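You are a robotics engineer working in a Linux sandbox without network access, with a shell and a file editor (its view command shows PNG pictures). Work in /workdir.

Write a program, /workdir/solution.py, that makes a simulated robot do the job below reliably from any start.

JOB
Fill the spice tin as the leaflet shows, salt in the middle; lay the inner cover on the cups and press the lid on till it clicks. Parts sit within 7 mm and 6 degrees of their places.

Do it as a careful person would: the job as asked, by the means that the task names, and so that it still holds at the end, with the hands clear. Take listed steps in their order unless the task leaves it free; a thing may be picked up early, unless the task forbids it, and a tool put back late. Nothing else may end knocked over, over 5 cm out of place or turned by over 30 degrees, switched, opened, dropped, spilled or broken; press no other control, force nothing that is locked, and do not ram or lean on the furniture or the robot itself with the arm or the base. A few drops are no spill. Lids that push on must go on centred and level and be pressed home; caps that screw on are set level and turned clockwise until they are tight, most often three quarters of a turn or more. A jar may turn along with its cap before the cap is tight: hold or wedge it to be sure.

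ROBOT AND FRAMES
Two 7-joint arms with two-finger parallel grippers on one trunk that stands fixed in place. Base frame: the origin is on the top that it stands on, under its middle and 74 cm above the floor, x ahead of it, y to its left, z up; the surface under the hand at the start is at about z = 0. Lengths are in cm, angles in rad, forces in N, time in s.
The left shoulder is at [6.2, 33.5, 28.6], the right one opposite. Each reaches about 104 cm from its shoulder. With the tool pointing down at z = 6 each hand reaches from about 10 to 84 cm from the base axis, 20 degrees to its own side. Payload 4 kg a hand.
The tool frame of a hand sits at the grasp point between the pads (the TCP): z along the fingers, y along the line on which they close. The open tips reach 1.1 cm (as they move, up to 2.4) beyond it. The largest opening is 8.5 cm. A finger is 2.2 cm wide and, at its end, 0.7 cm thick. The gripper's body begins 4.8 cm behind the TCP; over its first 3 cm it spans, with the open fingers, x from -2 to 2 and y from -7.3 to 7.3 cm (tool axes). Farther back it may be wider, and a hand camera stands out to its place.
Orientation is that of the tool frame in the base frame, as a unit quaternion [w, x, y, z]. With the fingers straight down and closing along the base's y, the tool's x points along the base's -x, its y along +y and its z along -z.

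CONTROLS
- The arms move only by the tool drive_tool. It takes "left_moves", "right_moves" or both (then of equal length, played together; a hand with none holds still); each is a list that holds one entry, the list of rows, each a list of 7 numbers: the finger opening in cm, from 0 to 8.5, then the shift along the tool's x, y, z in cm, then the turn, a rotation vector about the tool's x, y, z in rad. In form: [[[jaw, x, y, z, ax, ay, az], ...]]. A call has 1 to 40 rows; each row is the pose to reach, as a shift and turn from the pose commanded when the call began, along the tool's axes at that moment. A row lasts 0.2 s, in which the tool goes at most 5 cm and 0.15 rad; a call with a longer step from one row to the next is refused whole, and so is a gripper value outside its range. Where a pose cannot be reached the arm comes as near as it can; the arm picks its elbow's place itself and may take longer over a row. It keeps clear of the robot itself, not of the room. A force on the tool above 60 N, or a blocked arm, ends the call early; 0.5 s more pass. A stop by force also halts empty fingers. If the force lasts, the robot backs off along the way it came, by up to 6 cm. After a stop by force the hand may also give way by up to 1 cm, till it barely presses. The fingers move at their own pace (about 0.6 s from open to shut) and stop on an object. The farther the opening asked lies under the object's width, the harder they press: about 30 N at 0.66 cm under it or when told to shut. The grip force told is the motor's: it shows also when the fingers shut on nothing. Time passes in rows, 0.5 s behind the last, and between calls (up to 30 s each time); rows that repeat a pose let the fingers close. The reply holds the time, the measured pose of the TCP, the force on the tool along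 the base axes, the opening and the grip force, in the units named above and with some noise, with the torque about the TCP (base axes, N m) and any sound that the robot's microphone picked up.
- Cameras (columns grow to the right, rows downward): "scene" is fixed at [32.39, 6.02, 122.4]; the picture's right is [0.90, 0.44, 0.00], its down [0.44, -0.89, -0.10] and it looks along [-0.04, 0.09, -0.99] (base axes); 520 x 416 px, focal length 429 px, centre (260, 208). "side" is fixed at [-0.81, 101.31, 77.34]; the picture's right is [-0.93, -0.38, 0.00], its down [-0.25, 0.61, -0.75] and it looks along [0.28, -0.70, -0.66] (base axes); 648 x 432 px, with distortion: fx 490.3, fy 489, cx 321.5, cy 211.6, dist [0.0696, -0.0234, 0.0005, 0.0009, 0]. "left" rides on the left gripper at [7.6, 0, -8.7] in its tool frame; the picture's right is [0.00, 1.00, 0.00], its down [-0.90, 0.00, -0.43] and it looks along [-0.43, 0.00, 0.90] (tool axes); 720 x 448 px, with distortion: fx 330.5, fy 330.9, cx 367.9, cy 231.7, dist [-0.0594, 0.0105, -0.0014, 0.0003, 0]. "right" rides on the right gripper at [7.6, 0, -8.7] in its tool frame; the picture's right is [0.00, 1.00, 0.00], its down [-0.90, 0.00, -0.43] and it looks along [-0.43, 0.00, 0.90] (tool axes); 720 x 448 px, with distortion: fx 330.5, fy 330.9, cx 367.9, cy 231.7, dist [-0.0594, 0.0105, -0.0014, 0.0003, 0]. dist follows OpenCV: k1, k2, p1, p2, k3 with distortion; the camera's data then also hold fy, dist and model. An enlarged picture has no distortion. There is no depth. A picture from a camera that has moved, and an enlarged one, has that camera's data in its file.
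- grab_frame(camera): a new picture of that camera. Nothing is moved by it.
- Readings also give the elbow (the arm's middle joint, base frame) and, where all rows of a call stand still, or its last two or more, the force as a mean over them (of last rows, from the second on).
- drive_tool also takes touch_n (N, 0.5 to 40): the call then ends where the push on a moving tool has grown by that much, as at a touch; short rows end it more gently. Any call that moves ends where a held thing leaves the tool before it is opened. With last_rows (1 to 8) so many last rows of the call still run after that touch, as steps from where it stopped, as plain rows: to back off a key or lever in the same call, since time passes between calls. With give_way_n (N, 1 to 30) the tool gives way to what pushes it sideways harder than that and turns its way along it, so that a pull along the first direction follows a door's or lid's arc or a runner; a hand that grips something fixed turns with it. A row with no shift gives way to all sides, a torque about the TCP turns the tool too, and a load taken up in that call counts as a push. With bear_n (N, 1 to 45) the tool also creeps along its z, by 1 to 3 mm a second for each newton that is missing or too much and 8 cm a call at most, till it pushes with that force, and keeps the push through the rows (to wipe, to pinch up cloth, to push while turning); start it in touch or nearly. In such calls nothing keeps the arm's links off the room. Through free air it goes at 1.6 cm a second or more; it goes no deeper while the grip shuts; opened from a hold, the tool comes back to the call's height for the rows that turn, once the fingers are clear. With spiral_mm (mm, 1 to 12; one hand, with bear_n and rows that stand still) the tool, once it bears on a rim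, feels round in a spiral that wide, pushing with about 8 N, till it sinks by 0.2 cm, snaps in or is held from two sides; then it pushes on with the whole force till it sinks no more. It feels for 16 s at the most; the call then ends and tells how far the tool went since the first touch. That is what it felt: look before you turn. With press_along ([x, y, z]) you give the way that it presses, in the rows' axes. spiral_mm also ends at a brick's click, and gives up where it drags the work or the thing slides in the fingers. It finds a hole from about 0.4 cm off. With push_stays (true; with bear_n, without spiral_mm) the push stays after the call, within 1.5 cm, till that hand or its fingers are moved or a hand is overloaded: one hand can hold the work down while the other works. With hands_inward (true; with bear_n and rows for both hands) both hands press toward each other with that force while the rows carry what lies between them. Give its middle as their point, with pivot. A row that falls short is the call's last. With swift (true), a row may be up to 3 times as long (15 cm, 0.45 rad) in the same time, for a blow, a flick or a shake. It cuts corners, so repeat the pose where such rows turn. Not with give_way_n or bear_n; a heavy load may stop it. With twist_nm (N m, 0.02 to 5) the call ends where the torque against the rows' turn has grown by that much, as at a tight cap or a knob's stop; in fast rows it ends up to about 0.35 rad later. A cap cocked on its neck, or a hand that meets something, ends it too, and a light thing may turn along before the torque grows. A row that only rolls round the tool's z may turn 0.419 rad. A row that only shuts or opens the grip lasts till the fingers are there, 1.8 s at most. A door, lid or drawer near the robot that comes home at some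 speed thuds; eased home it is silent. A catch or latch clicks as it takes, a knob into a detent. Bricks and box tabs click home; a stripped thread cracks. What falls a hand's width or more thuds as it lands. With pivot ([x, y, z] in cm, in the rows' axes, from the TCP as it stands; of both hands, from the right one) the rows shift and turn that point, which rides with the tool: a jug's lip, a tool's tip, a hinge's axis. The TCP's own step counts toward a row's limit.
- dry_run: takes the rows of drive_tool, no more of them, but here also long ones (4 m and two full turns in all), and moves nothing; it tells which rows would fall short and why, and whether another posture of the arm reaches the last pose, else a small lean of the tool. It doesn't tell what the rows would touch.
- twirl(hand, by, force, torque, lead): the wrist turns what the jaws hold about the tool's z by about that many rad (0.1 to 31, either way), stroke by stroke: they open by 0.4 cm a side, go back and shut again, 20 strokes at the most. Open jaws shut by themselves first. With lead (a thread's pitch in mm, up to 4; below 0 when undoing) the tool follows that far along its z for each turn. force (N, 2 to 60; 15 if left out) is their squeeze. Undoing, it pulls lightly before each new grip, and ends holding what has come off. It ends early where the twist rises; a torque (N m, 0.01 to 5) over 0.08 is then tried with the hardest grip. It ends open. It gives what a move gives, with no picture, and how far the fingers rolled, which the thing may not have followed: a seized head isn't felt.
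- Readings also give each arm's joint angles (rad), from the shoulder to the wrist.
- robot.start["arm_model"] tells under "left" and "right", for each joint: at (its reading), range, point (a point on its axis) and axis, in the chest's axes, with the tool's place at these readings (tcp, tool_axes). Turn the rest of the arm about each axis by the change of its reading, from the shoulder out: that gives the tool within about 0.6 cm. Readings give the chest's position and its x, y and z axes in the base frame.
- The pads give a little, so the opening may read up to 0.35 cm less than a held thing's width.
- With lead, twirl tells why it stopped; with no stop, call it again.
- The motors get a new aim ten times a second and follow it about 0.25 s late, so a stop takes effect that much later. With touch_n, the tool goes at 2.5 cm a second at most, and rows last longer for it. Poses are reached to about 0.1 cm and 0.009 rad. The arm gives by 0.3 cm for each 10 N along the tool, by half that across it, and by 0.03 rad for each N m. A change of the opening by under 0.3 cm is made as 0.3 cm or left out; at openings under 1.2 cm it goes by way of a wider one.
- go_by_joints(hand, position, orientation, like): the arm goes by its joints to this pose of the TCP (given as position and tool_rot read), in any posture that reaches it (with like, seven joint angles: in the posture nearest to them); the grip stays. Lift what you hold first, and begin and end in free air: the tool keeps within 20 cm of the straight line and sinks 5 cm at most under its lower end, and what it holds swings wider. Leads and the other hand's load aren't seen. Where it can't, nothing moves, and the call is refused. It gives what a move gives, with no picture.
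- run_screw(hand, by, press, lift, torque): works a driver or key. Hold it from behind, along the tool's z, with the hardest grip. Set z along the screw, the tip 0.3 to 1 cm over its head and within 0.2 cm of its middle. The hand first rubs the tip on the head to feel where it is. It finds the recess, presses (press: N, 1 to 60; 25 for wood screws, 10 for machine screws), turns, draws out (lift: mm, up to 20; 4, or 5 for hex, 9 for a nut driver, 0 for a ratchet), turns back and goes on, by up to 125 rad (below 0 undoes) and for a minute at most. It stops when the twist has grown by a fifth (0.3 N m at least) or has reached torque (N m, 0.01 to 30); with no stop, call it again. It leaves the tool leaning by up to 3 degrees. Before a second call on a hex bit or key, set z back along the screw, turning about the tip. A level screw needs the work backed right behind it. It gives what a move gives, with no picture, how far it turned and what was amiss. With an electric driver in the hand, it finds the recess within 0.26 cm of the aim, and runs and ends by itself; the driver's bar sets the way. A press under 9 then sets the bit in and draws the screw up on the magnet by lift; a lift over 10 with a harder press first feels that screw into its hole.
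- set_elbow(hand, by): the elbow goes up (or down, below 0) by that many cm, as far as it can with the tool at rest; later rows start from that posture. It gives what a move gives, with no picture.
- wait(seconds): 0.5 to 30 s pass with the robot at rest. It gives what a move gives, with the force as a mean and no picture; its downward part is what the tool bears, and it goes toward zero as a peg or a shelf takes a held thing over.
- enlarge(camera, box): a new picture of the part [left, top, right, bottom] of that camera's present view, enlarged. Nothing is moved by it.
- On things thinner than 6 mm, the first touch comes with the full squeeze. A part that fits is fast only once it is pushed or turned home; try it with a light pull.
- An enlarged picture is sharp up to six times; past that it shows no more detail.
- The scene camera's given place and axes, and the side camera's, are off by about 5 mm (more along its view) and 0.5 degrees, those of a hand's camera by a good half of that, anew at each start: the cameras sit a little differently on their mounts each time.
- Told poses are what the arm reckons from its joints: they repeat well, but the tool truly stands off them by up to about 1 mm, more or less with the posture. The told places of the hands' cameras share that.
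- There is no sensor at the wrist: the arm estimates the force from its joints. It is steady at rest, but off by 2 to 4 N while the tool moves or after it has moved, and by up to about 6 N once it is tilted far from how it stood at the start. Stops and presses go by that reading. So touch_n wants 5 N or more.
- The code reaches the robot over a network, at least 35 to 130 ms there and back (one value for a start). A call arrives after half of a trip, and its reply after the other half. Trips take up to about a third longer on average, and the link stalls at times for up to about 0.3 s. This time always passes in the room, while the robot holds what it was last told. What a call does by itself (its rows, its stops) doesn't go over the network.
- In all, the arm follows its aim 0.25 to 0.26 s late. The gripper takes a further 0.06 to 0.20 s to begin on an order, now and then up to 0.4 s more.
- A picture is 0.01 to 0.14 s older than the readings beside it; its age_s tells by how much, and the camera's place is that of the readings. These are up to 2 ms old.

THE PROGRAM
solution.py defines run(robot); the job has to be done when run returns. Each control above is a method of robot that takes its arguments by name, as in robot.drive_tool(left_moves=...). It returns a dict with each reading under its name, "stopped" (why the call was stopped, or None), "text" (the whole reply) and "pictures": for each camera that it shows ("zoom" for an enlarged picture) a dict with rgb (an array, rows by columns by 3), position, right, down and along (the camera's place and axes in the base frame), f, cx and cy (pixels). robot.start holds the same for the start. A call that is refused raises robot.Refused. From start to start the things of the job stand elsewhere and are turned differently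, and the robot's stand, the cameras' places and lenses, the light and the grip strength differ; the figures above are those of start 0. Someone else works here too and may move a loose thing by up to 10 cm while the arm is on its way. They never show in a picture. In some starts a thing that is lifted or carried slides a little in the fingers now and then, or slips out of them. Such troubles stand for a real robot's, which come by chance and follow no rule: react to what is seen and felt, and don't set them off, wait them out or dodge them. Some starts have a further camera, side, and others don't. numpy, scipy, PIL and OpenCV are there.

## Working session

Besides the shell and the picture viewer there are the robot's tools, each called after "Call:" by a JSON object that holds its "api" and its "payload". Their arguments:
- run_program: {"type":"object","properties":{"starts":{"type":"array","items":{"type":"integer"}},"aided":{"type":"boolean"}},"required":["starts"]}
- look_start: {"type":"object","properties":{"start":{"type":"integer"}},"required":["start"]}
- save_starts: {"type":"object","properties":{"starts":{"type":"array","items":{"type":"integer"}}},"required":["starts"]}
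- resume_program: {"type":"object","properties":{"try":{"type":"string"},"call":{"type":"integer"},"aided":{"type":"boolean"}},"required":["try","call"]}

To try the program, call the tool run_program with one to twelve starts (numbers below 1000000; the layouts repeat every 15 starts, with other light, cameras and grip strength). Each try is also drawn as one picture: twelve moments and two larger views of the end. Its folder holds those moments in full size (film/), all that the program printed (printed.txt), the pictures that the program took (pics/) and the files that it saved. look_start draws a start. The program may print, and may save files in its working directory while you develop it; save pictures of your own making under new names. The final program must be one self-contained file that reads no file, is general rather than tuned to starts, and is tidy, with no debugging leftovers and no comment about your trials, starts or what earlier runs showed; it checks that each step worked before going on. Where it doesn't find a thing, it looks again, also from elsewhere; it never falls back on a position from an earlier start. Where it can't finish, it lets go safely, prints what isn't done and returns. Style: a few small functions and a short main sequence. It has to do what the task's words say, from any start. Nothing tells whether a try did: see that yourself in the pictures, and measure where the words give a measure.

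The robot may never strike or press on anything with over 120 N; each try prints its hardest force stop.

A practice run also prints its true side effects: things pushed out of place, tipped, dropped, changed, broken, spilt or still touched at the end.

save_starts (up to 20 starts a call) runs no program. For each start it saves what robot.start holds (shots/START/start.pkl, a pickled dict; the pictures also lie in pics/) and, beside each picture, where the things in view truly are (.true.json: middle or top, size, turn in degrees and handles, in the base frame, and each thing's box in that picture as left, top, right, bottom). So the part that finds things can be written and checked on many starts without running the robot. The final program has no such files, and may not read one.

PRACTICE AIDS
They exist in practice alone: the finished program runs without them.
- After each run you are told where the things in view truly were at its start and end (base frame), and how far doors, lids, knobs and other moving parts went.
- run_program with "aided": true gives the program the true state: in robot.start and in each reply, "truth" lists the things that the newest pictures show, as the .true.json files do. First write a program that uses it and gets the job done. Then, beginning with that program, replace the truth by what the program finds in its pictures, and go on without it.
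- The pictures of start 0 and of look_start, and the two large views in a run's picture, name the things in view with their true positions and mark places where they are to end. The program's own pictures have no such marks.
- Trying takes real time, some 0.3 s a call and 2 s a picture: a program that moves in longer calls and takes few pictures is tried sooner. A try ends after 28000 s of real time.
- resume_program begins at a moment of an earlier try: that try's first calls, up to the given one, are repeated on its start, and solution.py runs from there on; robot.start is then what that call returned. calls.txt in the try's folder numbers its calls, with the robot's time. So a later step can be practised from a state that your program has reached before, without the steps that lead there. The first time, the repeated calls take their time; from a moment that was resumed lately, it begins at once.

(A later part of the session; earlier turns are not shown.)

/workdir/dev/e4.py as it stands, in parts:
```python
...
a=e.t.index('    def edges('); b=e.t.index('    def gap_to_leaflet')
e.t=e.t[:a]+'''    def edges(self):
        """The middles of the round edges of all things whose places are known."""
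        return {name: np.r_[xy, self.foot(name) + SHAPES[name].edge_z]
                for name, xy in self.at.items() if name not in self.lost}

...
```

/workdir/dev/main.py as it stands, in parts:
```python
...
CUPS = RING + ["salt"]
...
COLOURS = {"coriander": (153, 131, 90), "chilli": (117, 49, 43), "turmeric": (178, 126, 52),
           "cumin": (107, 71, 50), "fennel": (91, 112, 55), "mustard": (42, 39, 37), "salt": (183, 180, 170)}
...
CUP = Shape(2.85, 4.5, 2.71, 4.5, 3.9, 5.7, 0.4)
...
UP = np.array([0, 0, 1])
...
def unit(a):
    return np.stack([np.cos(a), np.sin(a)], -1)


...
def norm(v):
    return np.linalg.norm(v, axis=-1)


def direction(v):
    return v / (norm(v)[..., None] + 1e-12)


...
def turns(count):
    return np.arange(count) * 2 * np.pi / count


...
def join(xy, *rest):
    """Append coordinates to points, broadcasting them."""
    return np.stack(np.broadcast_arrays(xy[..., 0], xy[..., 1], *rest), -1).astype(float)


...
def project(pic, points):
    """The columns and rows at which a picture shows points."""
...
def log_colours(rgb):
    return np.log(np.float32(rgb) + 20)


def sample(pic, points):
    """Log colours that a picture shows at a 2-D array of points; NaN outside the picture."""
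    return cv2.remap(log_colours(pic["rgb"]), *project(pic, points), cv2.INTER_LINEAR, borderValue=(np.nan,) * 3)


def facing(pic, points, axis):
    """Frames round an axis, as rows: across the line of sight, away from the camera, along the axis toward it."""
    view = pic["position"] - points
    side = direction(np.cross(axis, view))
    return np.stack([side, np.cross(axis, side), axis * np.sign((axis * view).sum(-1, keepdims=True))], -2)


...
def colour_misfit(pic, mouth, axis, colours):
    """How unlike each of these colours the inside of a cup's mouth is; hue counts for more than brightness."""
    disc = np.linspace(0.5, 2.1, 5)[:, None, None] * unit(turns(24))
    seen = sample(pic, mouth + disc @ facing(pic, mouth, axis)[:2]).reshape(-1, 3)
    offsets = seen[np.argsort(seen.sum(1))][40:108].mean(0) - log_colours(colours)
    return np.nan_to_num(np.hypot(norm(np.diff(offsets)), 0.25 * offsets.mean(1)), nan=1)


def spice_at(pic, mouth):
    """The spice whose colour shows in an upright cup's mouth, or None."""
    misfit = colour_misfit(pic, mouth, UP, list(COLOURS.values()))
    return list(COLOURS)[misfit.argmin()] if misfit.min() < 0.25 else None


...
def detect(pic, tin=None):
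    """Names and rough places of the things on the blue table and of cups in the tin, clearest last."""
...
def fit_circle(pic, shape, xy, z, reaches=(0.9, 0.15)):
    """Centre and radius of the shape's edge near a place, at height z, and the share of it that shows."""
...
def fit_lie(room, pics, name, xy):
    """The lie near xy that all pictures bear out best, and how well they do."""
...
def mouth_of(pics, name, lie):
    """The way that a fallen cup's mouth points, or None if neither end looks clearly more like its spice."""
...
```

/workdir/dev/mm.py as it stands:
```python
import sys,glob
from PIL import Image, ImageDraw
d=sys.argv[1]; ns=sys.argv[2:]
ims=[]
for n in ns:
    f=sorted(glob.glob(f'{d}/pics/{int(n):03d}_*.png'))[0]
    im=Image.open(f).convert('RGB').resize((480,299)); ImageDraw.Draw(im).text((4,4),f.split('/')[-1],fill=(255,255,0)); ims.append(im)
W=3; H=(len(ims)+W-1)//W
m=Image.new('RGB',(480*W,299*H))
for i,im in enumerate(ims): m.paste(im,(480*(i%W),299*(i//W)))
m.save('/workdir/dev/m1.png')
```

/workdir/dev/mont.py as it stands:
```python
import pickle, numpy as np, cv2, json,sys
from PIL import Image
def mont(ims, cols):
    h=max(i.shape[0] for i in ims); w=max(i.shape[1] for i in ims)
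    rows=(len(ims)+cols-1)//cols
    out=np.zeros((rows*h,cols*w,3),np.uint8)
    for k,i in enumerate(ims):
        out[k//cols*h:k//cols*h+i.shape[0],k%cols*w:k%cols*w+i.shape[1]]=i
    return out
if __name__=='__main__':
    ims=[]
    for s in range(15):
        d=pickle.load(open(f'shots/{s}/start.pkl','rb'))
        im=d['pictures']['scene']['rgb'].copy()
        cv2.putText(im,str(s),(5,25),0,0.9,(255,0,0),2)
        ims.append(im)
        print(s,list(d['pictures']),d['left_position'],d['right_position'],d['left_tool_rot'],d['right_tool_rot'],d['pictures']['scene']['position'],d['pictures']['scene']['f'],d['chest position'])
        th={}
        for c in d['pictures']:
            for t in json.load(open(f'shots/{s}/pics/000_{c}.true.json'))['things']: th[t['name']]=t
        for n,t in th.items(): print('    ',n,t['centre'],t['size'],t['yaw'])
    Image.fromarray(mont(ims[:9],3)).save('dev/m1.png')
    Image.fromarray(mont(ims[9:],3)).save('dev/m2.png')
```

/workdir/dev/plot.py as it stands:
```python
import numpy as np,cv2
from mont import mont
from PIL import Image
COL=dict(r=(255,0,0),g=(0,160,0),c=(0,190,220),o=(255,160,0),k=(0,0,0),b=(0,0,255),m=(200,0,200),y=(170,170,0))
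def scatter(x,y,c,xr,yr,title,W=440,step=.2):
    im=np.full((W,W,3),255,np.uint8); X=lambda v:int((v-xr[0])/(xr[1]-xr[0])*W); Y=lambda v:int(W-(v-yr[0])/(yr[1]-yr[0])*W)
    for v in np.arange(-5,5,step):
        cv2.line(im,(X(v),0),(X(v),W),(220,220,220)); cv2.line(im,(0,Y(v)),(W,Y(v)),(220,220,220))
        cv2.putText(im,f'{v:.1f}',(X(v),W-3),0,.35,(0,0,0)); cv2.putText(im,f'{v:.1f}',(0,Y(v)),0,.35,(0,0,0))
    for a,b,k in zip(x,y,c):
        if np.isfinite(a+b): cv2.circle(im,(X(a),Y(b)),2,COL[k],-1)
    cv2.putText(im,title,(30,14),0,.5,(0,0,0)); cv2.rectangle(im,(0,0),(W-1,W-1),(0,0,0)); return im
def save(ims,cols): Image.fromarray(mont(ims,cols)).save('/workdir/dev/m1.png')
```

View /workdir/dev/m1.png

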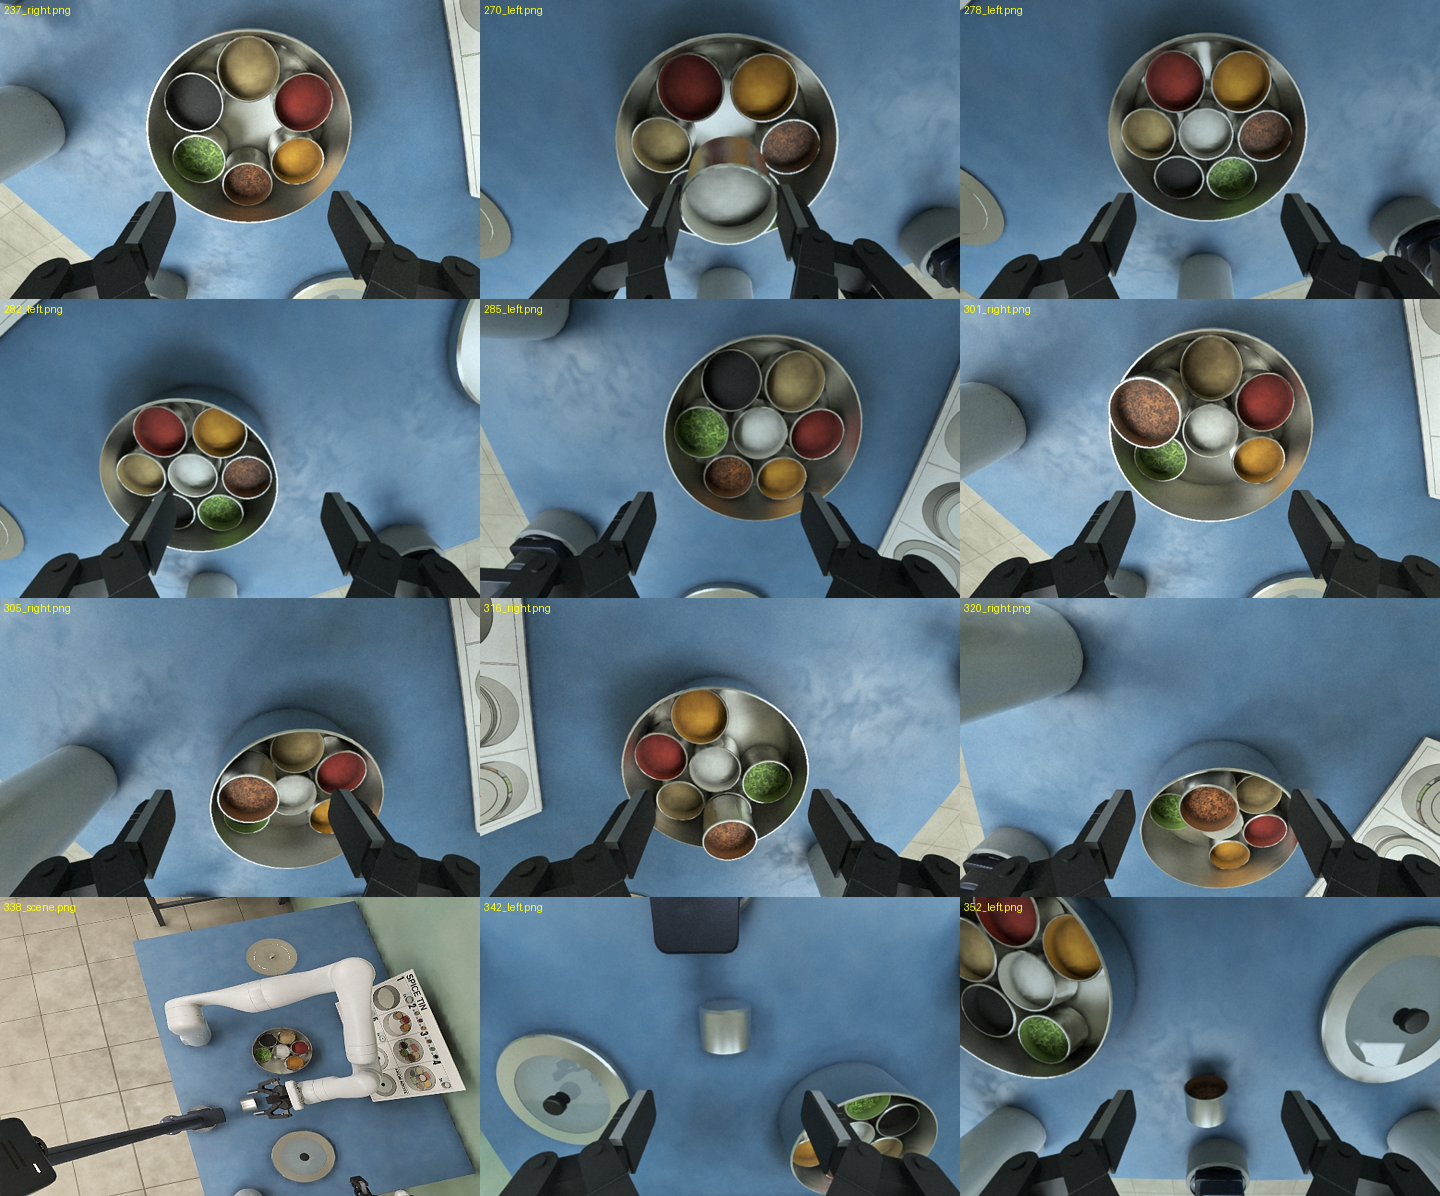

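```bash
cd /workdir; cat > dev/colchk.py <<'E'
import sys, json, glob, numpy as np
sys.path.insert(0,'/workdir/dev')
from main import *
from PIL import Image
np.set_printoptions(precision=2,suppress=True,linewidth=150)
def load(f):
    j=json.load(open(f[:-4]+'.json')); p={k:(np.array(v) if isinstance(v,list) else v) for k,v in j.items()}
    p['rgb']=np.array(Image.open(f).convert('RGB')); return p
d='runs/032_start2031'; tin=np.array([29.8,19.1])
for n in (278,282,285):
    p=load(glob.glob(f'{d}/pics/{n}_*.png')[0])
    print(n,[(a,(b-tin).round(1)) for a,b in detect(p,tin) if a in CUPS])
    for i,name in enumerate(CUPS):
        xy=tin+(6*unit((1-i)*np.pi/3) if i<6 else 0); c,r,s=fit_circle(p,CUP,xy,4.9)
        mouth=join(c,4.9); disc = np.linspace(0.5, 2.1, 5)[:, None, None] * unit(turns(24))
        seen = sample(p, mouth + disc @ facing(p, mouth, UP)[:2]).reshape(-1, 3); col=np.exp(seen[np.argsort(seen.sum(1))][40:108].mean(0))-20
        m=colour_misfit(p,mouth,UP,list(COLOURS.values()))
        if name in('cumin','mustard','coriander'): print('  ',name,'share %.2f'%s,col.round(),m,spice_at(p,mouth))
E
python3 dev/colchk.py; head -30 dev/col2.py; ls -la dev/cols.pkl
```

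```text
278 [('fennel', array([-6.2,  0.4])), ('mustard', array([-3.5, -5.1])), ('coriander', array([2.5, 5.4])), ('chilli', array([5.5, 0.1])), ('turmeric', array([ 2.5, -5.1]))]
   coriander share 0.97 [123. 115.  80.] [0.09 0.67 0.48 0.29 0.36 0.32 0.27] coriander
   cumin share 1.00 [88. 71. 60.] [0.22 0.52 0.6  0.21 0.55 0.19 0.26] mustard
   mustard share 1.00 [41. 43. 44.] [0.42 0.74 0.81 0.47 0.6  0.1  0.3 ] mustard
282 [('salt', array([-0.3,  0.2])), ('fennel', array([-6.3,  0.2])), ('coriander', array([2.7, 5.2])), ('mustard', array([-3.5, -5. ])), ('turmeric', array([ 2.5, -5. ])), ('chilli', array([5.7, 0.2]))]
   coriander share 0.94 [136. 127.  89.] [0.08 0.67 0.48 0.29 0.36 0.34 0.27] coriander
   cumin share 1.00 [100.  81.  68.] [0.21 0.51 0.59 0.2  0.56 0.21 0.25] cumin
   mustard share 0.62 [39. 45. 45.] [0.45 0.78 0.84 0.51 0.59 0.15 0.31] mustard
285 [('coriander', array([3.1, 4.8])), ('fennel', array([-5.6, -0.2])), ('cumin', array([-2.9, -5.4])), ('turmeric', array([ 3.1, -5.7])), ('chilli', array([ 6.1, -0.4]))]
   coriander share 0.92 [118. 110.  76.] [0.09 0.66 0.48 0.28 0.36 0.32 0.28] coriander
   cumin share 0.99 [78. 54. 37.] [0.22 0.45 0.47 0.08 0.55 0.32 0.41] cumin
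   mustard share 1.00 [37. 39. 39.] [0.43 0.73 0.81 0.47 0.6  0.09 0.31] mustard
import pickle,numpy as np
from plot import *
res=pickle.load(open('cols.pkl','rb')); C=dict(coriander='y',chilli='r',turmeric='o',cumin='m',fennel='g',mustard='k',salt='c')
L=np.log(np.array([r['col'] for r in res])+20); T=np.log(np.array([r['tab'] for r in res])+20); c=[C[r['name']] for r in res]
N=L-T+np.median(T,0); print(np.exp(np.median(T,0))-20,len(res))
ims=[]
for A,n in((L,'raw'),(N,'norm')):
    ims+=[scatter(A[:,0]-A[:,1],A[:,1]-A[:,2],c,(-.4,1.1),(-.3,1.3),n+' r-g vs g-b',520),scatter(A[:,0]-A[:,2],A.mean(1)-4,c,(-.4,1.6),(-.5,1.7),n+' r-b vs lum',520)]
ims+=[scatter(T[:,0]-T[:,1],T[:,1]-T[:,2],c,(-.8,.2),(-.7,.3),'table',520),scatter(T[:,0]-T[:,2],T.mean(1)-4,c,(-1.2,.2),(0,1.4),'table lum',520)]
save([ims[i] for i in (0,2,4,1,3,5)],3)
-rw-r--r-- 1 agent agent 56521 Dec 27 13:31 dev/cols.pkl
```

Call:
{"api": "save_starts", "payload": {"starts": [3000,3001,3002,3003,3004,3005,3006,3007,3008,3009,3010,3011,3012,3013,3014,3015,3016,3017,3018,3019]}}

```text
shots/3000: start.pkl, pics/000_scene.true.json, pics/000_right.true.json, pics/000_left.true.json, pics/000_side.true.json
shots/3001: start.pkl, pics/000_scene.true.json, pics/000_right.true.json, pics/000_left.true.json, pics/000_side.true.json
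shots/3002: start.pkl, pics/000_scene.true.json, pics/000_right.true.json, pics/000_left.true.json, pics/000_side.true.json
shots/3003: start.pkl, pics/000_scene.true.json, pics/000_right.true.json, pics/000_left.true.json, pics/000_side.true.json
shots/3004: start.pkl, pics/000_scene.true.json, pics/000_right.true.json, pics/000_left.true.json, pics/000_side.true.json
shots/3005: start.pkl, pics/000_scene.true.json, pics/000_right.true.json, pics/000_left.true.json, pics/000_side.true.json
shots/3006: start.pkl, pics/000_scene.true.json, pics/000_right.true.json, pics/000_left.true.json, pics/000_side.true.json
shots/3007: start.pkl, pics/000_scene.true.json, pics/000_right.true.json, pics/000_left.true.json, pics/000_side.true.json
shots/3008: start.pkl, pics/000_scene.true.json, pics/000_right.true.json, pics/000_left.true.json, pics/000_side.true.json
shots/3009: start.pkl, pics/000_scene.true.json, pics/000_right.true.json, pics/000_left.true.json, pics/000_side.true.json
shots/3010: start.pkl, pics/000_scene.true.json, pics/000_right.true.json, pics/000_left.true.json, pics/000_side.true.json
shots/3011: start.pkl, pics/000_scene.true.json, pics/000_right.true.json, pics/000_left.true.json, pics/000_side.true.json
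shots/3012: start.pkl, pics/000_scene.true.json, pics/000_right.true.json, pics/000_left.true.json, pics/000_side.true.json
shots/3013: start.pkl, pics/000_scene.true.json, pics/000_right.true.json, pics/000_left.true.json, pics/000_side.true.json
shots/3014: start.pkl, pics/000_scene.true.json, pics/000_right.true.json, pics/000_left.true.json, pics/000_side.true.json
shots/3015: start.pkl, pics/000_scene.true.json, pics/000_right.true.json, pics/000_left.true.json, pics/000_side.true.json
shots/3016: start.pkl, pics/000_scene.true.json, pics/000_right.true.json, pics/000_left.true.json, pics/000_side.true.json
shots/3017: start.pkl, pics/000_scene.true.json, pics/000_right.true.json, pics/000_left.true.json, pics/000_side.true.json
shots/3018: start.pkl, pics/000_scene.true.json, pics/000_right.true.json, pics/000_left.true.json, pics/000_side.true.json
shots/3019: start.pkl, pics/000_scene.true.json, pics/000_right.true.json, pics/000_left.true.json, pics/000_side.true.json
```

Call:
{"api": "save_starts", "payload": {"starts": [3020,3021,3022,3023,3024,3025,3026,3027,3028,3029,3030,3031,3032,3033,3034,3035,3036,3037,3038,3039]}}

```text
shots/3020: start.pkl, pics/000_scene.true.json, pics/000_right.true.json, pics/000_left.true.json, pics/000_side.true.json
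shots/3021: start.pkl, pics/000_scene.true.json, pics/000_right.true.json, pics/000_left.true.json, pics/000_side.true.json
shots/3022: start.pkl, pics/000_scene.true.json, pics/000_right.true.json, pics/000_left.true.json, pics/000_side.true.json
shots/3023: start.pkl, pics/000_scene.true.json, pics/000_right.true.json, pics/000_left.true.json, pics/000_side.true.json
shots/3024: start.pkl, pics/000_scene.true.json, pics/000_right.true.json, pics/000_left.true.json, pics/000_side.true.json
shots/3025: start.pkl, pics/000_scene.true.json, pics/000_right.true.json, pics/000_left.true.json, pics/000_side.true.json
shots/3026: start.pkl, pics/000_scene.true.json, pics/000_right.true.json, pics/000_left.true.json, pics/000_side.true.json
shots/3027: start.pkl, pics/000_scene.true.json, pics/000_right.true.json, pics/000_left.true.json, pics/000_side.true.json
shots/3028: start.pkl, pics/000_scene.true.json, pics/000_right.true.json, pics/000_left.true.json, pics/000_side.true.json
shots/3029: start.pkl, pics/000_scene.true.json, pics/000_right.true.json, pics/000_left.true.json, pics/000_side.true.json
shots/3030: start.pkl, pics/000_scene.true.json, pics/000_right.true.json, pics/000_left.true.json, pics/000_side.true.json
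shots/3031: start.pkl, pics/000_scene.true.json, pics/000_right.true.json, pics/000_left.true.json, pics/000_side.true.json
shots/3032: start.pkl, pics/000_scene.true.json, pics/000_right.true.json, pics/000_left.true.json, pics/000_side.true.json
shots/3033: start.pkl, pics/000_scene.true.json, pics/000_right.true.json, pics/000_left.true.json, pics/000_side.true.json
shots/3034: start.pkl, pics/000_scene.true.json, pics/000_right.true.json, pics/000_left.true.json, pics/000_side.true.json
shots/3035: start.pkl, pics/000_scene.true.json, pics/000_right.true.json, pics/000_left.true.json, pics/000_side.true.json
shots/3036: start.pkl, pics/000_scene.true.json, pics/000_right.true.json, pics/000_left.true.json, pics/000_side.true.json
shots/3037: start.pkl, pics/000_scene.true.json, pics/000_right.true.json, pics/000_left.true.json, pics/000_side.true.json
shots/3038: start.pkl, pics/000_scene.true.json, pics/000_right.true.json, pics/000_left.true.json, pics/000_side.true.json
shots/3039: start.pkl, pics/000_scene.true.json, pics/000_right.true.json, pics/000_left.true.json, pics/000_side.true.json
```

```bash
cd /workdir; nproc; free -g | head -2; ls runs/*/pics.pkl | wc -l; cat dev/pv.py | head -14; cat dev/plot.py | head -20; cat dev/ed.py
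```

```text
2
               total        used        free      shared  buff/cache   available
Mem:               3           0           3           0           0           3
65
import sys,pickle,cv2,numpy as np
from mont import mont
from PIL import Image
def load(run):
    P=pickle.load(open(f'/workdir/runs/{run}/pics.pkl','rb'))
    for p in P:
        p['pic']['rgb']=cv2.imdecode(p['pic']['rgb'],1)[...,::-1].copy()
        if p['cam'] in p['shift']: p['pic']['position']=np.array(p['pic']['position'])+p['shift'][p['cam']]
    return P
if __name__=='__main__':
    P=load(sys.argv[1]); sc=float(sys.argv[2]); cols=int(sys.argv[3]); ims=[]
    for k in map(int,sys.argv[4:]):
        i=cv2.resize(P[k]['pic']['rgb'],(int(720*sc),int(448*sc)),interpolation=cv2.INTER_AREA); cv2.putText(i,f"{k} {P[k]['label']}",(4,16),0,0.55,(255,0,0),2); ims.append(i)
    Image.fromarray(mont(ims,cols)).save('/workdir/dev/m1.png')
import numpy as np,cv2
from mont import mont
from PIL import Image
COL=dict(r=(255,0,0),g=(0,160,0),c=(0,190,220),o=(255,160,0),k=(0,0,0),b=(0,0,255),m=(200,0,200),y=(170,170,0))
def scatter(x,y,c,xr,yr,title,W=440,step=.2):
    im=np.full((W,W,3),255,np.uint8); X=lambda v:int((v-xr[0])/(xr[1]-xr[0])*W); Y=lambda v:int(W-(v-yr[0])/(yr[1]-yr[0])*W)
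    for v in np.arange(-5,5,step):
        cv2.line(im,(X(v),0),(X(v),W),(220,220,220)); cv2.line(im,(0,Y(v)),(W,Y(v)),(220,220,220))
        cv2.putText(im,f'{v:.1f}',(X(v),W-3),0,.35,(0,0,0)); cv2.putText(im,f'{v:.1f}',(0,Y(v)),0,.35,(0,0,0))
    for a,b,k in zip(x,y,c):
        if np.isfinite(a+b): cv2.circle(im,(X(a),Y(b)),2,COL[k],-1)
    cv2.putText(im,title,(30,14),0,.5,(0,0,0)); cv2.rectangle(im,(0,0),(W-1,W-1),(0,0,0)); return im
def save(ims,cols): Image.fromarray(mont(ims,cols)).save('/workdir/dev/m1.png')
class Ed:
    def __init__(s,f='main.py'): s.f=f; s.t=open(f).read()
    def rep(s,a,b):
        assert s.t.count(a)==1,(s.t.count(a),a)
        s.t=s.t.replace(a,b)
    def save(s): open(s.f,'w').write(s.t)
```

```bash
cd /workdir/dev; cat > col3.py <<'E'
import sys, json, glob, pickle, numpy as np
from main import *
from PIL import Image
from multiprocessing import Pool
import pv
cv2.setNumThreads(1)
N={"mustard seed cup":"mustard",**{n+" cup":n for n in CUPS}}
def load(f):
    j=json.load(open(f[:-4]+'.json')); p={k:(np.array(v) if isinstance(v,list) else v) for k,v in j.items()}
    p['rgb']=np.array(Image.open(f).convert('RGB')); return p
def truth(s):
    T={}
    for f in glob.glob(f'../shots/{s}/*/*.true.json'):
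        for t in json.load(open(f))['things']: T[t['name']]=t
    return T
def take(p,name,xy,z,src,cam,tag):
    u,v=project(p,np.r_[xy,z]); h,w=p['rgb'].shape[:2]
    if not(8<u<w-8 and 8<v<h-8): return []
    c,r,s=fit_circle(p,CUP,xy,z,(0.9,0.15))
    if s<(0.5 if z>4.7 else 0.35) or abs(r-CUP.edge_radius)>0.2 or norm(c-xy)>(1.3 if cam=='scene' or z<4.7 else 0.8): return []
    mouth=np.r_[c,z]; disc=np.linspace(0.5,2.1,5)[:,None,None]*unit(turns(24))
    seen=sample(p,mouth+disc@facing(p,mouth,UP)[:2])
    if np.isnan(seen).any(): return []
    L=log_colours(p['rgb'][::4,::4]).reshape(-1,3); blue=L[:,2]-L[:,0]>0.25
    return [dict(name=name,seen=seen,tab=np.median(L[blue],0),src=src,cam=cam,tin=z>4.7,share=s,tag=tag,dist=norm(p['position']-mouth),cos=direction(p['position']-mouth)[2],xy=c)]
def job(a):
    kind,d=a; out=[]
    if kind=='shot':
        st=pickle.load(open(f'../shots/{d}/start.pkl','rb'))
        for cam in ('scene','left','right'):
            for t in json.load(open(f'../shots/{d}/pics/000_{cam}.true.json'))['things']:
                if t['name'] in N: out+=take(st['pictures'][cam],N[t['name']],np.array(t['centre'][:2]),4.5,d,cam,'start')
    elif kind=='aided':
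        for k,P in enumerate(pv.load(d)[:90]):
            if not any(w in P['label'] for w in('inspect','survey','calibrate','search')) and k%3: continue
            for n,t in P['truth'].items():
                if n in CUPS and t['tilt']<3 and t['centre'][2]<2.8: out+=take(P['pic'],n,np.array(t['centre'][:2]),4.5 if t['centre'][2]<2.5 else 4.9,d,P['cam'],k)
    else:
        s=int(d.split('start')[1]); T=truth(s%15); tin=np.array(T['spice tin']['centre'][:2]); back=np.radians(-46 if s%15==5 else 0)
        for k,f in enumerate(sorted(glob.glob(f'../runs/{d}/pics/*.png'))):
            cam=f[:-4].split('_')[-1]; no=int(f.split('/')[-1][:3])
            if cam=='side' or (s==2031 and no>290): continue
            p=load(f)
            if no<40:
                for n,t in T.items():
                    if n in N: out+=take(p,N[n],np.array(t['centre'][:2]),4.5,d,cam,no)
            elif cam!='scene' and p['position'][2]>25 and norm(p['position'][:2]-tin)<15:
                for i,n in enumerate(CUPS): out+=take(p,n,tin+(6*unit(back+(1-i)*np.pi/3) if i<6 else 0),4.9,d,cam,no)
    return out
if __name__=='__main__':
    import os
    jobs=[('shot',d) for d in os.listdir('../shots')]
    seen=set()
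    for f in sorted(glob.glob('../runs/*/pics.pkl'))[::-1]:
        d=f.split('/')[2]; s=d.split('start')[1]
        if s not in seen and os.path.getsize(f)>2e6: seen.add(s); jobs.append(('aided',d))
    jobs+=[('plain',f.split('/')[2]) for f in glob.glob('../runs/03[12]_*/pics')]
    with Pool(2) as pool: R=sum(pool.map(job,jobs,1),[])
    pickle.dump(R,open('cols3.pkl','wb')); print(len(jobs),len(R))
E
time OMP_NUM_THREADS=1 OPENBLAS_NUM_THREADS=1 python3 col3.py
```

```text
154 9505
real	5m48.757s
user	8m9.441s
sys	3m9.087s
```

```bash
cd /workdir/dev; cmp main.py ../solution.py && echo same; cat > col4.py <<'E'
import pickle,numpy as np,collections
from plot import *
from main import COLOURS, log_colours, norm
R=pickle.load(open('cols3.pkl','rb')); C=dict(coriander='y',chilli='r',turmeric='o',cumin='m',fennel='g',mustard='k',salt='c')
S=np.array([r['seen'].reshape(-1,3) for r in R]); S=np.take_along_axis(S,np.argsort(S.sum(2),1)[...,None],1)
L=S[:,40:108].mean(1); T=np.array([r['tab'] for r in R]); c=[C[r['name']] for r in R]; names=list(COLOURS); y=np.array([names.index(r['name']) for r in R])
if __name__=='__main__':
    off=L[:,None]-log_colours(list(COLOURS.values())); m=np.hypot(norm(np.diff(off)),0.25*off.mean(2))
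    print('wrong',collections.Counter((names[a],names[b]) for a,b,k in zip(y,m.argmin(1),m.min(1)) if a!=b and k<.25).most_common(12))
    print('none',collections.Counter(names[a] for a,k in zip(y,m.min(1)) if k>=.25))
    N=L-T+np.median(T,0); print(np.exp(np.median(T,0))-20,len(R), T.std(0))
    ims=[]
    for A,n in((L,'raw'),(N,'norm')):
        ims+=[scatter(A[:,0]-A[:,1],A[:,1]-A[:,2],c,(-.4,1.1),(-.3,1.3),n+' r-g vs g-b',480),scatter(A[:,0]-A[:,2],A.mean(1)-4,c,(-.4,1.6),(-.5,1.7),n+' r-b vs lum',480)]
    save(ims,2)
E
python3 col4.py
```

```text
same
wrong [(('turmeric', 'mustard'), 100), (('fennel', 'mustard'), 72), (('cumin', 'mustard'), 69), (('turmeric', 'coriander'), 63), (('coriander', 'mustard'), 62), (('salt', 'mustard'), 44), (('chilli', 'cumin'), 17), (('coriander', 'salt'), 13), (('chilli', 'mustard'), 8), (('mustard', 'salt'), 7), (('cumin', 'turmeric'), 5), (('turmeric', 'cumin'), 4)]
none Counter({'fennel': 16})
[ 86.000015 114.000046 140.00002 ] 9505 [0.09420019 0.09307579 0.09697777]
```

View /workdir/dev/m1.png

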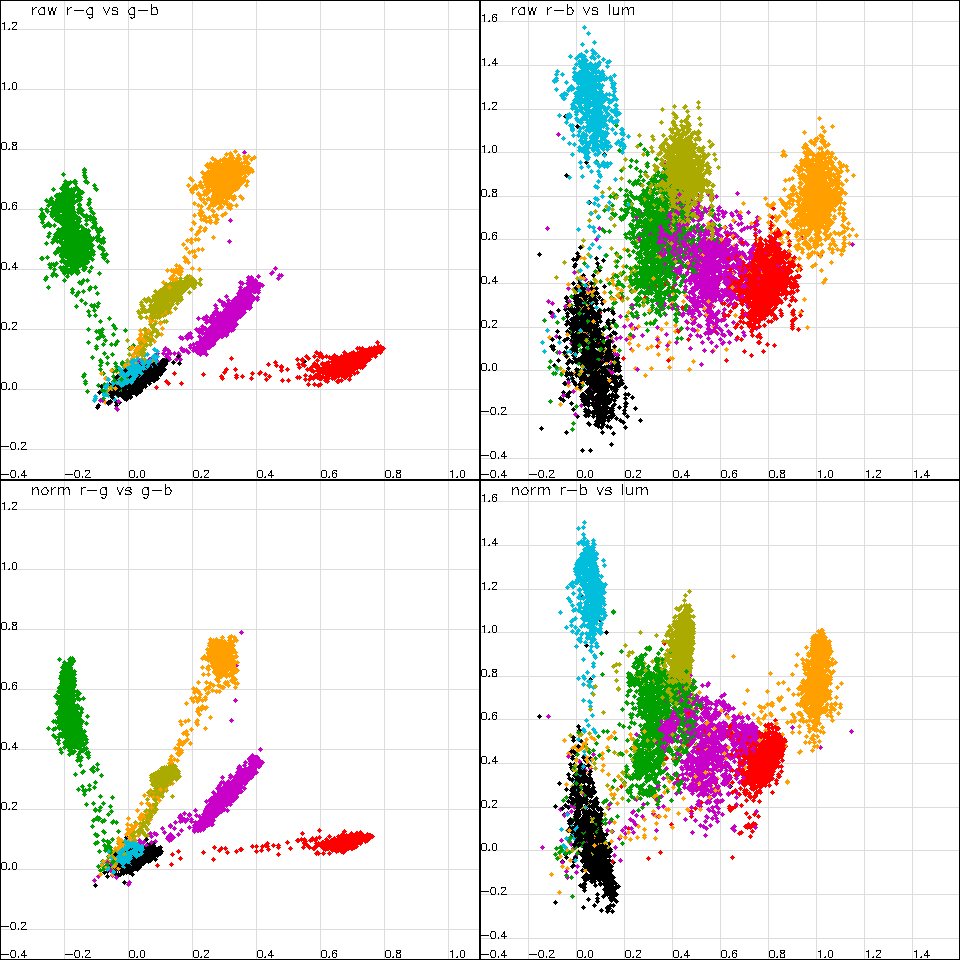

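```bash
cd /workdir/dev; cat > col5.py <<'E'
from col4 import *
import glob,json,cv2,pv
from main import project
N=L-T+np.median(T,0); mu=np.array([np.median(N[y==k],0) for k in range(7)]); print((np.exp(mu)-20).round())
off=N[:,None]-mu; m=np.hypot(norm(np.diff(off)),0.3*off.mean(2)); own=m[np.arange(len(y)),y]
sh=np.array([r['share'] for r in R]); bad=(m.argmin(1)!=y)|(own>.25)
for lo,hi in((0,.5),(.5,.6),(.6,.7),(.7,.8),(.8,1.1)): k=(sh>=lo)&(sh<hi); print(lo,k.sum(),(bad&k).sum())
tiles=[]; idx=[i for i in np.argsort(-sh) if bad[i] and isinstance(R[i]['src'],str) and R[i]['src'][:3] in('031','032')]
for i in idx[:24]+idx[24::max(1,len(idx)//12)][:12]:
    r=R[i]; f=glob.glob(f"../runs/{r['src']}/pics/{r['tag']:03d}_{r['cam']}.png")[0]; j=json.load(open(f[:-4]+'.json')); p={k:np.array(v) for k,v in j.items()}
    u,v=project(p,np.r_[r['xy'],4.9 if r['tin'] else 4.5]); im=np.array(Image.open(f).convert('RGB')); s=int(4*p['f']/r['dist'])
    t=cv2.resize(cv2.getRectSubPix(im,(2*s,2*s),(float(u),float(v))),(120,120)); cv2.putText(t,f"{r['name'][:3]}>{names[m[i].argmin()][:3]} {r['share']:.2f}",(2,11),0,.38,(255,255,0)); tiles.append(t)
save(tiles,9)
E
python3 col5.py
```

```text
[[139. 120.  83.]
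 [115.  48.  42.]
 [160. 114.  47.]
 [ 97.  67.  47.]
 [ 86. 107.  53.]
 [ 39.  37.  35.]
 [166. 166. 155.]]
0 473 287
0.5 553 142
0.6 695 26
0.7 1018 10
0.8 6766 0
```

View /workdir/dev/m1.png

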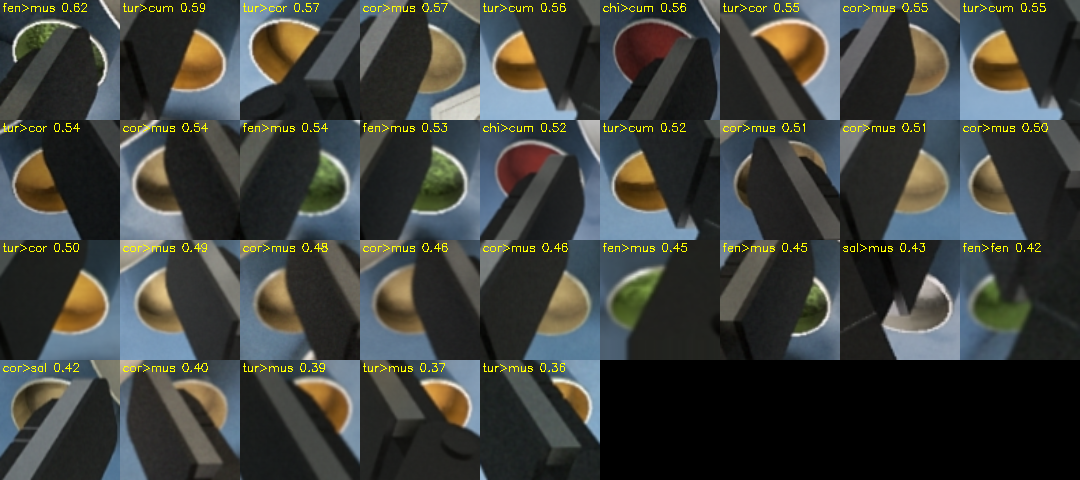

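```bash
cd /workdir/dev; cat > col6.py <<'E'
from col4 import *
sh=np.array([r['share'] for r in R]); T0=np.median(T,0); n=np.arange(len(y))
for lo,hi in((40,108),(60,108),(60,114),(75,114),(30,100)):
  N=S[:,lo:hi].mean(1)-T+T0; mu=np.array([np.median(N[(y==k)&(sh>.8)],0) for k in range(7)]); off=N[:,None]-mu
  for w in(.25,.35,.45,.6):
    m=np.hypot(norm(np.diff(off)),w*off.mean(2)); own=m[n,y]; o=m.copy(); o[n,y]=9; ratio=own/o.min(1); clear=sh>=.8
    k=np.argsort(-ratio*clear)[:3]
    print(lo,hi,w,'worst',ratio[k].round(2),[names[y[i]][:3]+'>'+names[o[i].argmin()][:3] for i in k],'own max %.2f'%own[clear].max(),'wrong',[int(((ratio>1)&(m.min(1)<.25)&(sh>=a)&(sh<b)).sum()) for a,b in((0,.5),(.5,.65),(.65,.8))])
E
python3 col6.py; cat > mchk.py <<'E'
import sys, json, glob, numpy as np
from main import *
from col3 import load
np.set_printoptions(precision=2,suppress=True,linewidth=150)
class Rm:
    def edges(s): return {}
    def can_lie(s,n,m): return m[:,2]<3.5
d='../runs/032_start2031'
for ns in ((342,345,348,352,356),(543,546,550,553,557),(574,577,580,584,588),(670,673,677,680,684),(833,836,839,843,847)):
    P=[load(glob.glob(f'{d}/pics/{n}_*.png')[0]) for n in ns]
    xy=np.mean([(p['position']+7.6*(0.9*p['down']+0.43*p['along']))[:2] for p in P[:3]],0)
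    lie,m=fit_lie(Rm(),P,'cumin',xy); print(ns[0],lie,round(m,2),mouth_of(P,'cumin',lie))
    for a in(lie[3:],-lie[3:]):
        mouth=lie[:3]+2.25*a
        for p in P:
            c=direction(p['position']-mouth)@a
            if c>.35:
                disc = np.linspace(0.5, 2.1, 5)[:, None, None] * unit(turns(24)); seen = sample(p, mouth + disc @ facing(p, mouth, a)[:2]).reshape(-1, 3)
                print('    ',a[:2],'cos %.2f'%c,(np.exp(seen[np.argsort(seen.sum(1))][40:108].mean(0))-20).round(),'misfit %.2f'%colour_misfit(p,mouth,a,np.linspace(.2,1.1,10)[:,None]*COLOURS['cumin']).min())
E
python3 mchk.py
```

```text
40 108 0.25 worst [0.71 0.7  0.69] ['cum>cor', 'cor>cum', 'mus>sal'] own max 0.19 wrong [281, 151, 17]
40 108 0.35 worst [0.95 0.93 0.86] ['cor>cum', 'cor>cum', 'cor>cum'] own max 0.20 wrong [280, 143, 16]
40 108 0.45 worst [1.19 1.18 1.09] ['cor>cum', 'cor>cum', 'cor>cum'] own max 0.25 wrong [275, 134, 17]
40 108 0.6 worst [1.57 1.49 1.43] ['cor>cum', 'cor>cum', 'cor>cum'] own max 0.33 wrong [222, 133, 20]
60 108 0.25 worst [0.7  0.69 0.68] ['mus>sal', 'mus>sal', 'mus>sal'] own max 0.22 wrong [259, 124, 18]
60 108 0.35 worst [0.87 0.87 0.79] ['cor>cum', 'cor>cum', 'cor>cum'] own max 0.22 wrong [256, 120, 17]
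60 108 0.45 worst [1.11 1.08 0.99] ['cor>cum', 'cor>cum', 'cor>cum'] own max 0.24 wrong [219, 112, 15]
60 108 0.6 worst [1.45 1.37 1.29] ['cor>cum', 'cor>cum', 'cor>cum'] own max 0.32 wrong [180, 104, 19]
60 114 0.25 worst [0.69 0.68 0.67] ['mus>sal', 'mus>sal', 'mus>sal'] own max 0.22 wrong [255, 121, 18]
60 114 0.35 worst [0.86 0.84 0.78] ['cor>cum', 'cor>cum', 'cor>cum'] own max 0.22 wrong [252, 118, 16]
60 114 0.45 worst [1.07 1.07 0.97] ['cor>cum', 'cor>cum', 'cor>cum'] own max 0.24 wrong [219, 112, 16]
60 114 0.6 worst [1.41 1.35 1.27] ['cor>cum', 'cor>cum', 'cor>cum'] own max 0.32 wrong [172, 98, 18]
75 114 0.25 worst [0.66 0.66 0.64] ['mus>sal', 'mus>sal', 'mus>sal'] own max 0.21 wrong [229, 110, 19]
75 114 0.35 worst [0.83 0.81 0.73] ['cor>cum', 'cor>cum', 'cor>cum'] own max 0.21 wrong [224, 104, 17]
75 114 0.45 worst [1.05 1.01 0.91] ['cor>cum', 'cor>cum', 'cor>cum'] own max 0.23 wrong [186, 85, 15]
75 114 0.6 worst [1.36 1.28 1.18] ['cor>cum', 'cor>cum', 'cor>cum'] own max 0.31 wrong [159, 82, 17]
30 100 0.25 worst [0.75 0.72 0.72] ['cum>cor', 'cor>cum', 'cum>cor'] own max 0.20 wrong [297, 170, 16]
30 100 0.35 worst [0.98 0.91 0.9 ] ['cor>cum', 'cor>cum', 'cor>cum'] own max 0.21 wrong [293, 165, 16]
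30 100 0.45 worst [1.22 1.18 1.14] ['cor>cum', 'cor>cum', 'cor>cum'] own max 0.25 wrong [283, 163, 18]
30 100 0.6 worst [1.56 1.55 1.5 ] ['cor>cum', 'cor>cum', 'cor>cum'] own max 0.33 wrong [252, 160, 15]
342 [14.76  1.72  3.17 -1.   -0.01  0.02] 0.51 [ 1.    0.01 -0.02]
     [1.   0.01] cos 0.54 [31. 22. 13.] misfit 0.08
543 [15.2   2.76  2.79  0.5  -0.86  0.06] 0.59 [ 0.5  -0.86  0.06]
     [ 0.5  -0.86] cos 0.50 [47. 44. 39.] misfit 0.21
     [ 0.5  -0.86] cos 0.61 [39. 33. 26.] misfit 0.13
     [-0.5   0.86] cos 0.49 [ 62.  86. 104.] misfit 0.60
574 [15.16  2.09  2.42 -0.06  0.02  1.  ] 0.77 [-0.06  0.02  1.  ]
     [-0.06  0.02] cos 0.93 [98. 65. 41.] misfit 0.08
     [-0.06  0.02] cos 0.82 [107.  84.  68.] misfit 0.16
     [-0.06  0.02] cos 0.86 [106.  76.  56.] misfit 0.07
     [-0.06  0.02] cos 0.92 [99. 66. 41.] misfit 0.09
     [-0.06  0.02] cos 0.74 [99. 75. 59.] misfit 0.12
670 [15.66  0.87  2.75  0.48 -0.88  0.06] 0.54 [ 0.48 -0.88  0.06]
     [ 0.48 -0.88] cos 0.43 [45. 45. 42.] misfit 0.26
     [ 0.48 -0.88] cos 0.61 [35. 28. 22.] misfit 0.10
     [-0.48  0.88] cos 0.48 [ 61.  86. 105.] misfit 0.61
833 [16.28 -6.18  2.88  0.87  0.48  0.09] 0.58 [0.87 0.48 0.09]
     [0.87 0.48] cos 0.63 [32. 23. 14.] misfit 0.08
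     [-0.87 -0.48] cos 0.37 [ 67.  94. 115.] misfit 0.62
```

```bash
cd /workdir; python3 dev/mm.py runs/032_start2031 370 373 381 384 398 412 571 574 577 584 603 607
```

```text
(no output)
```

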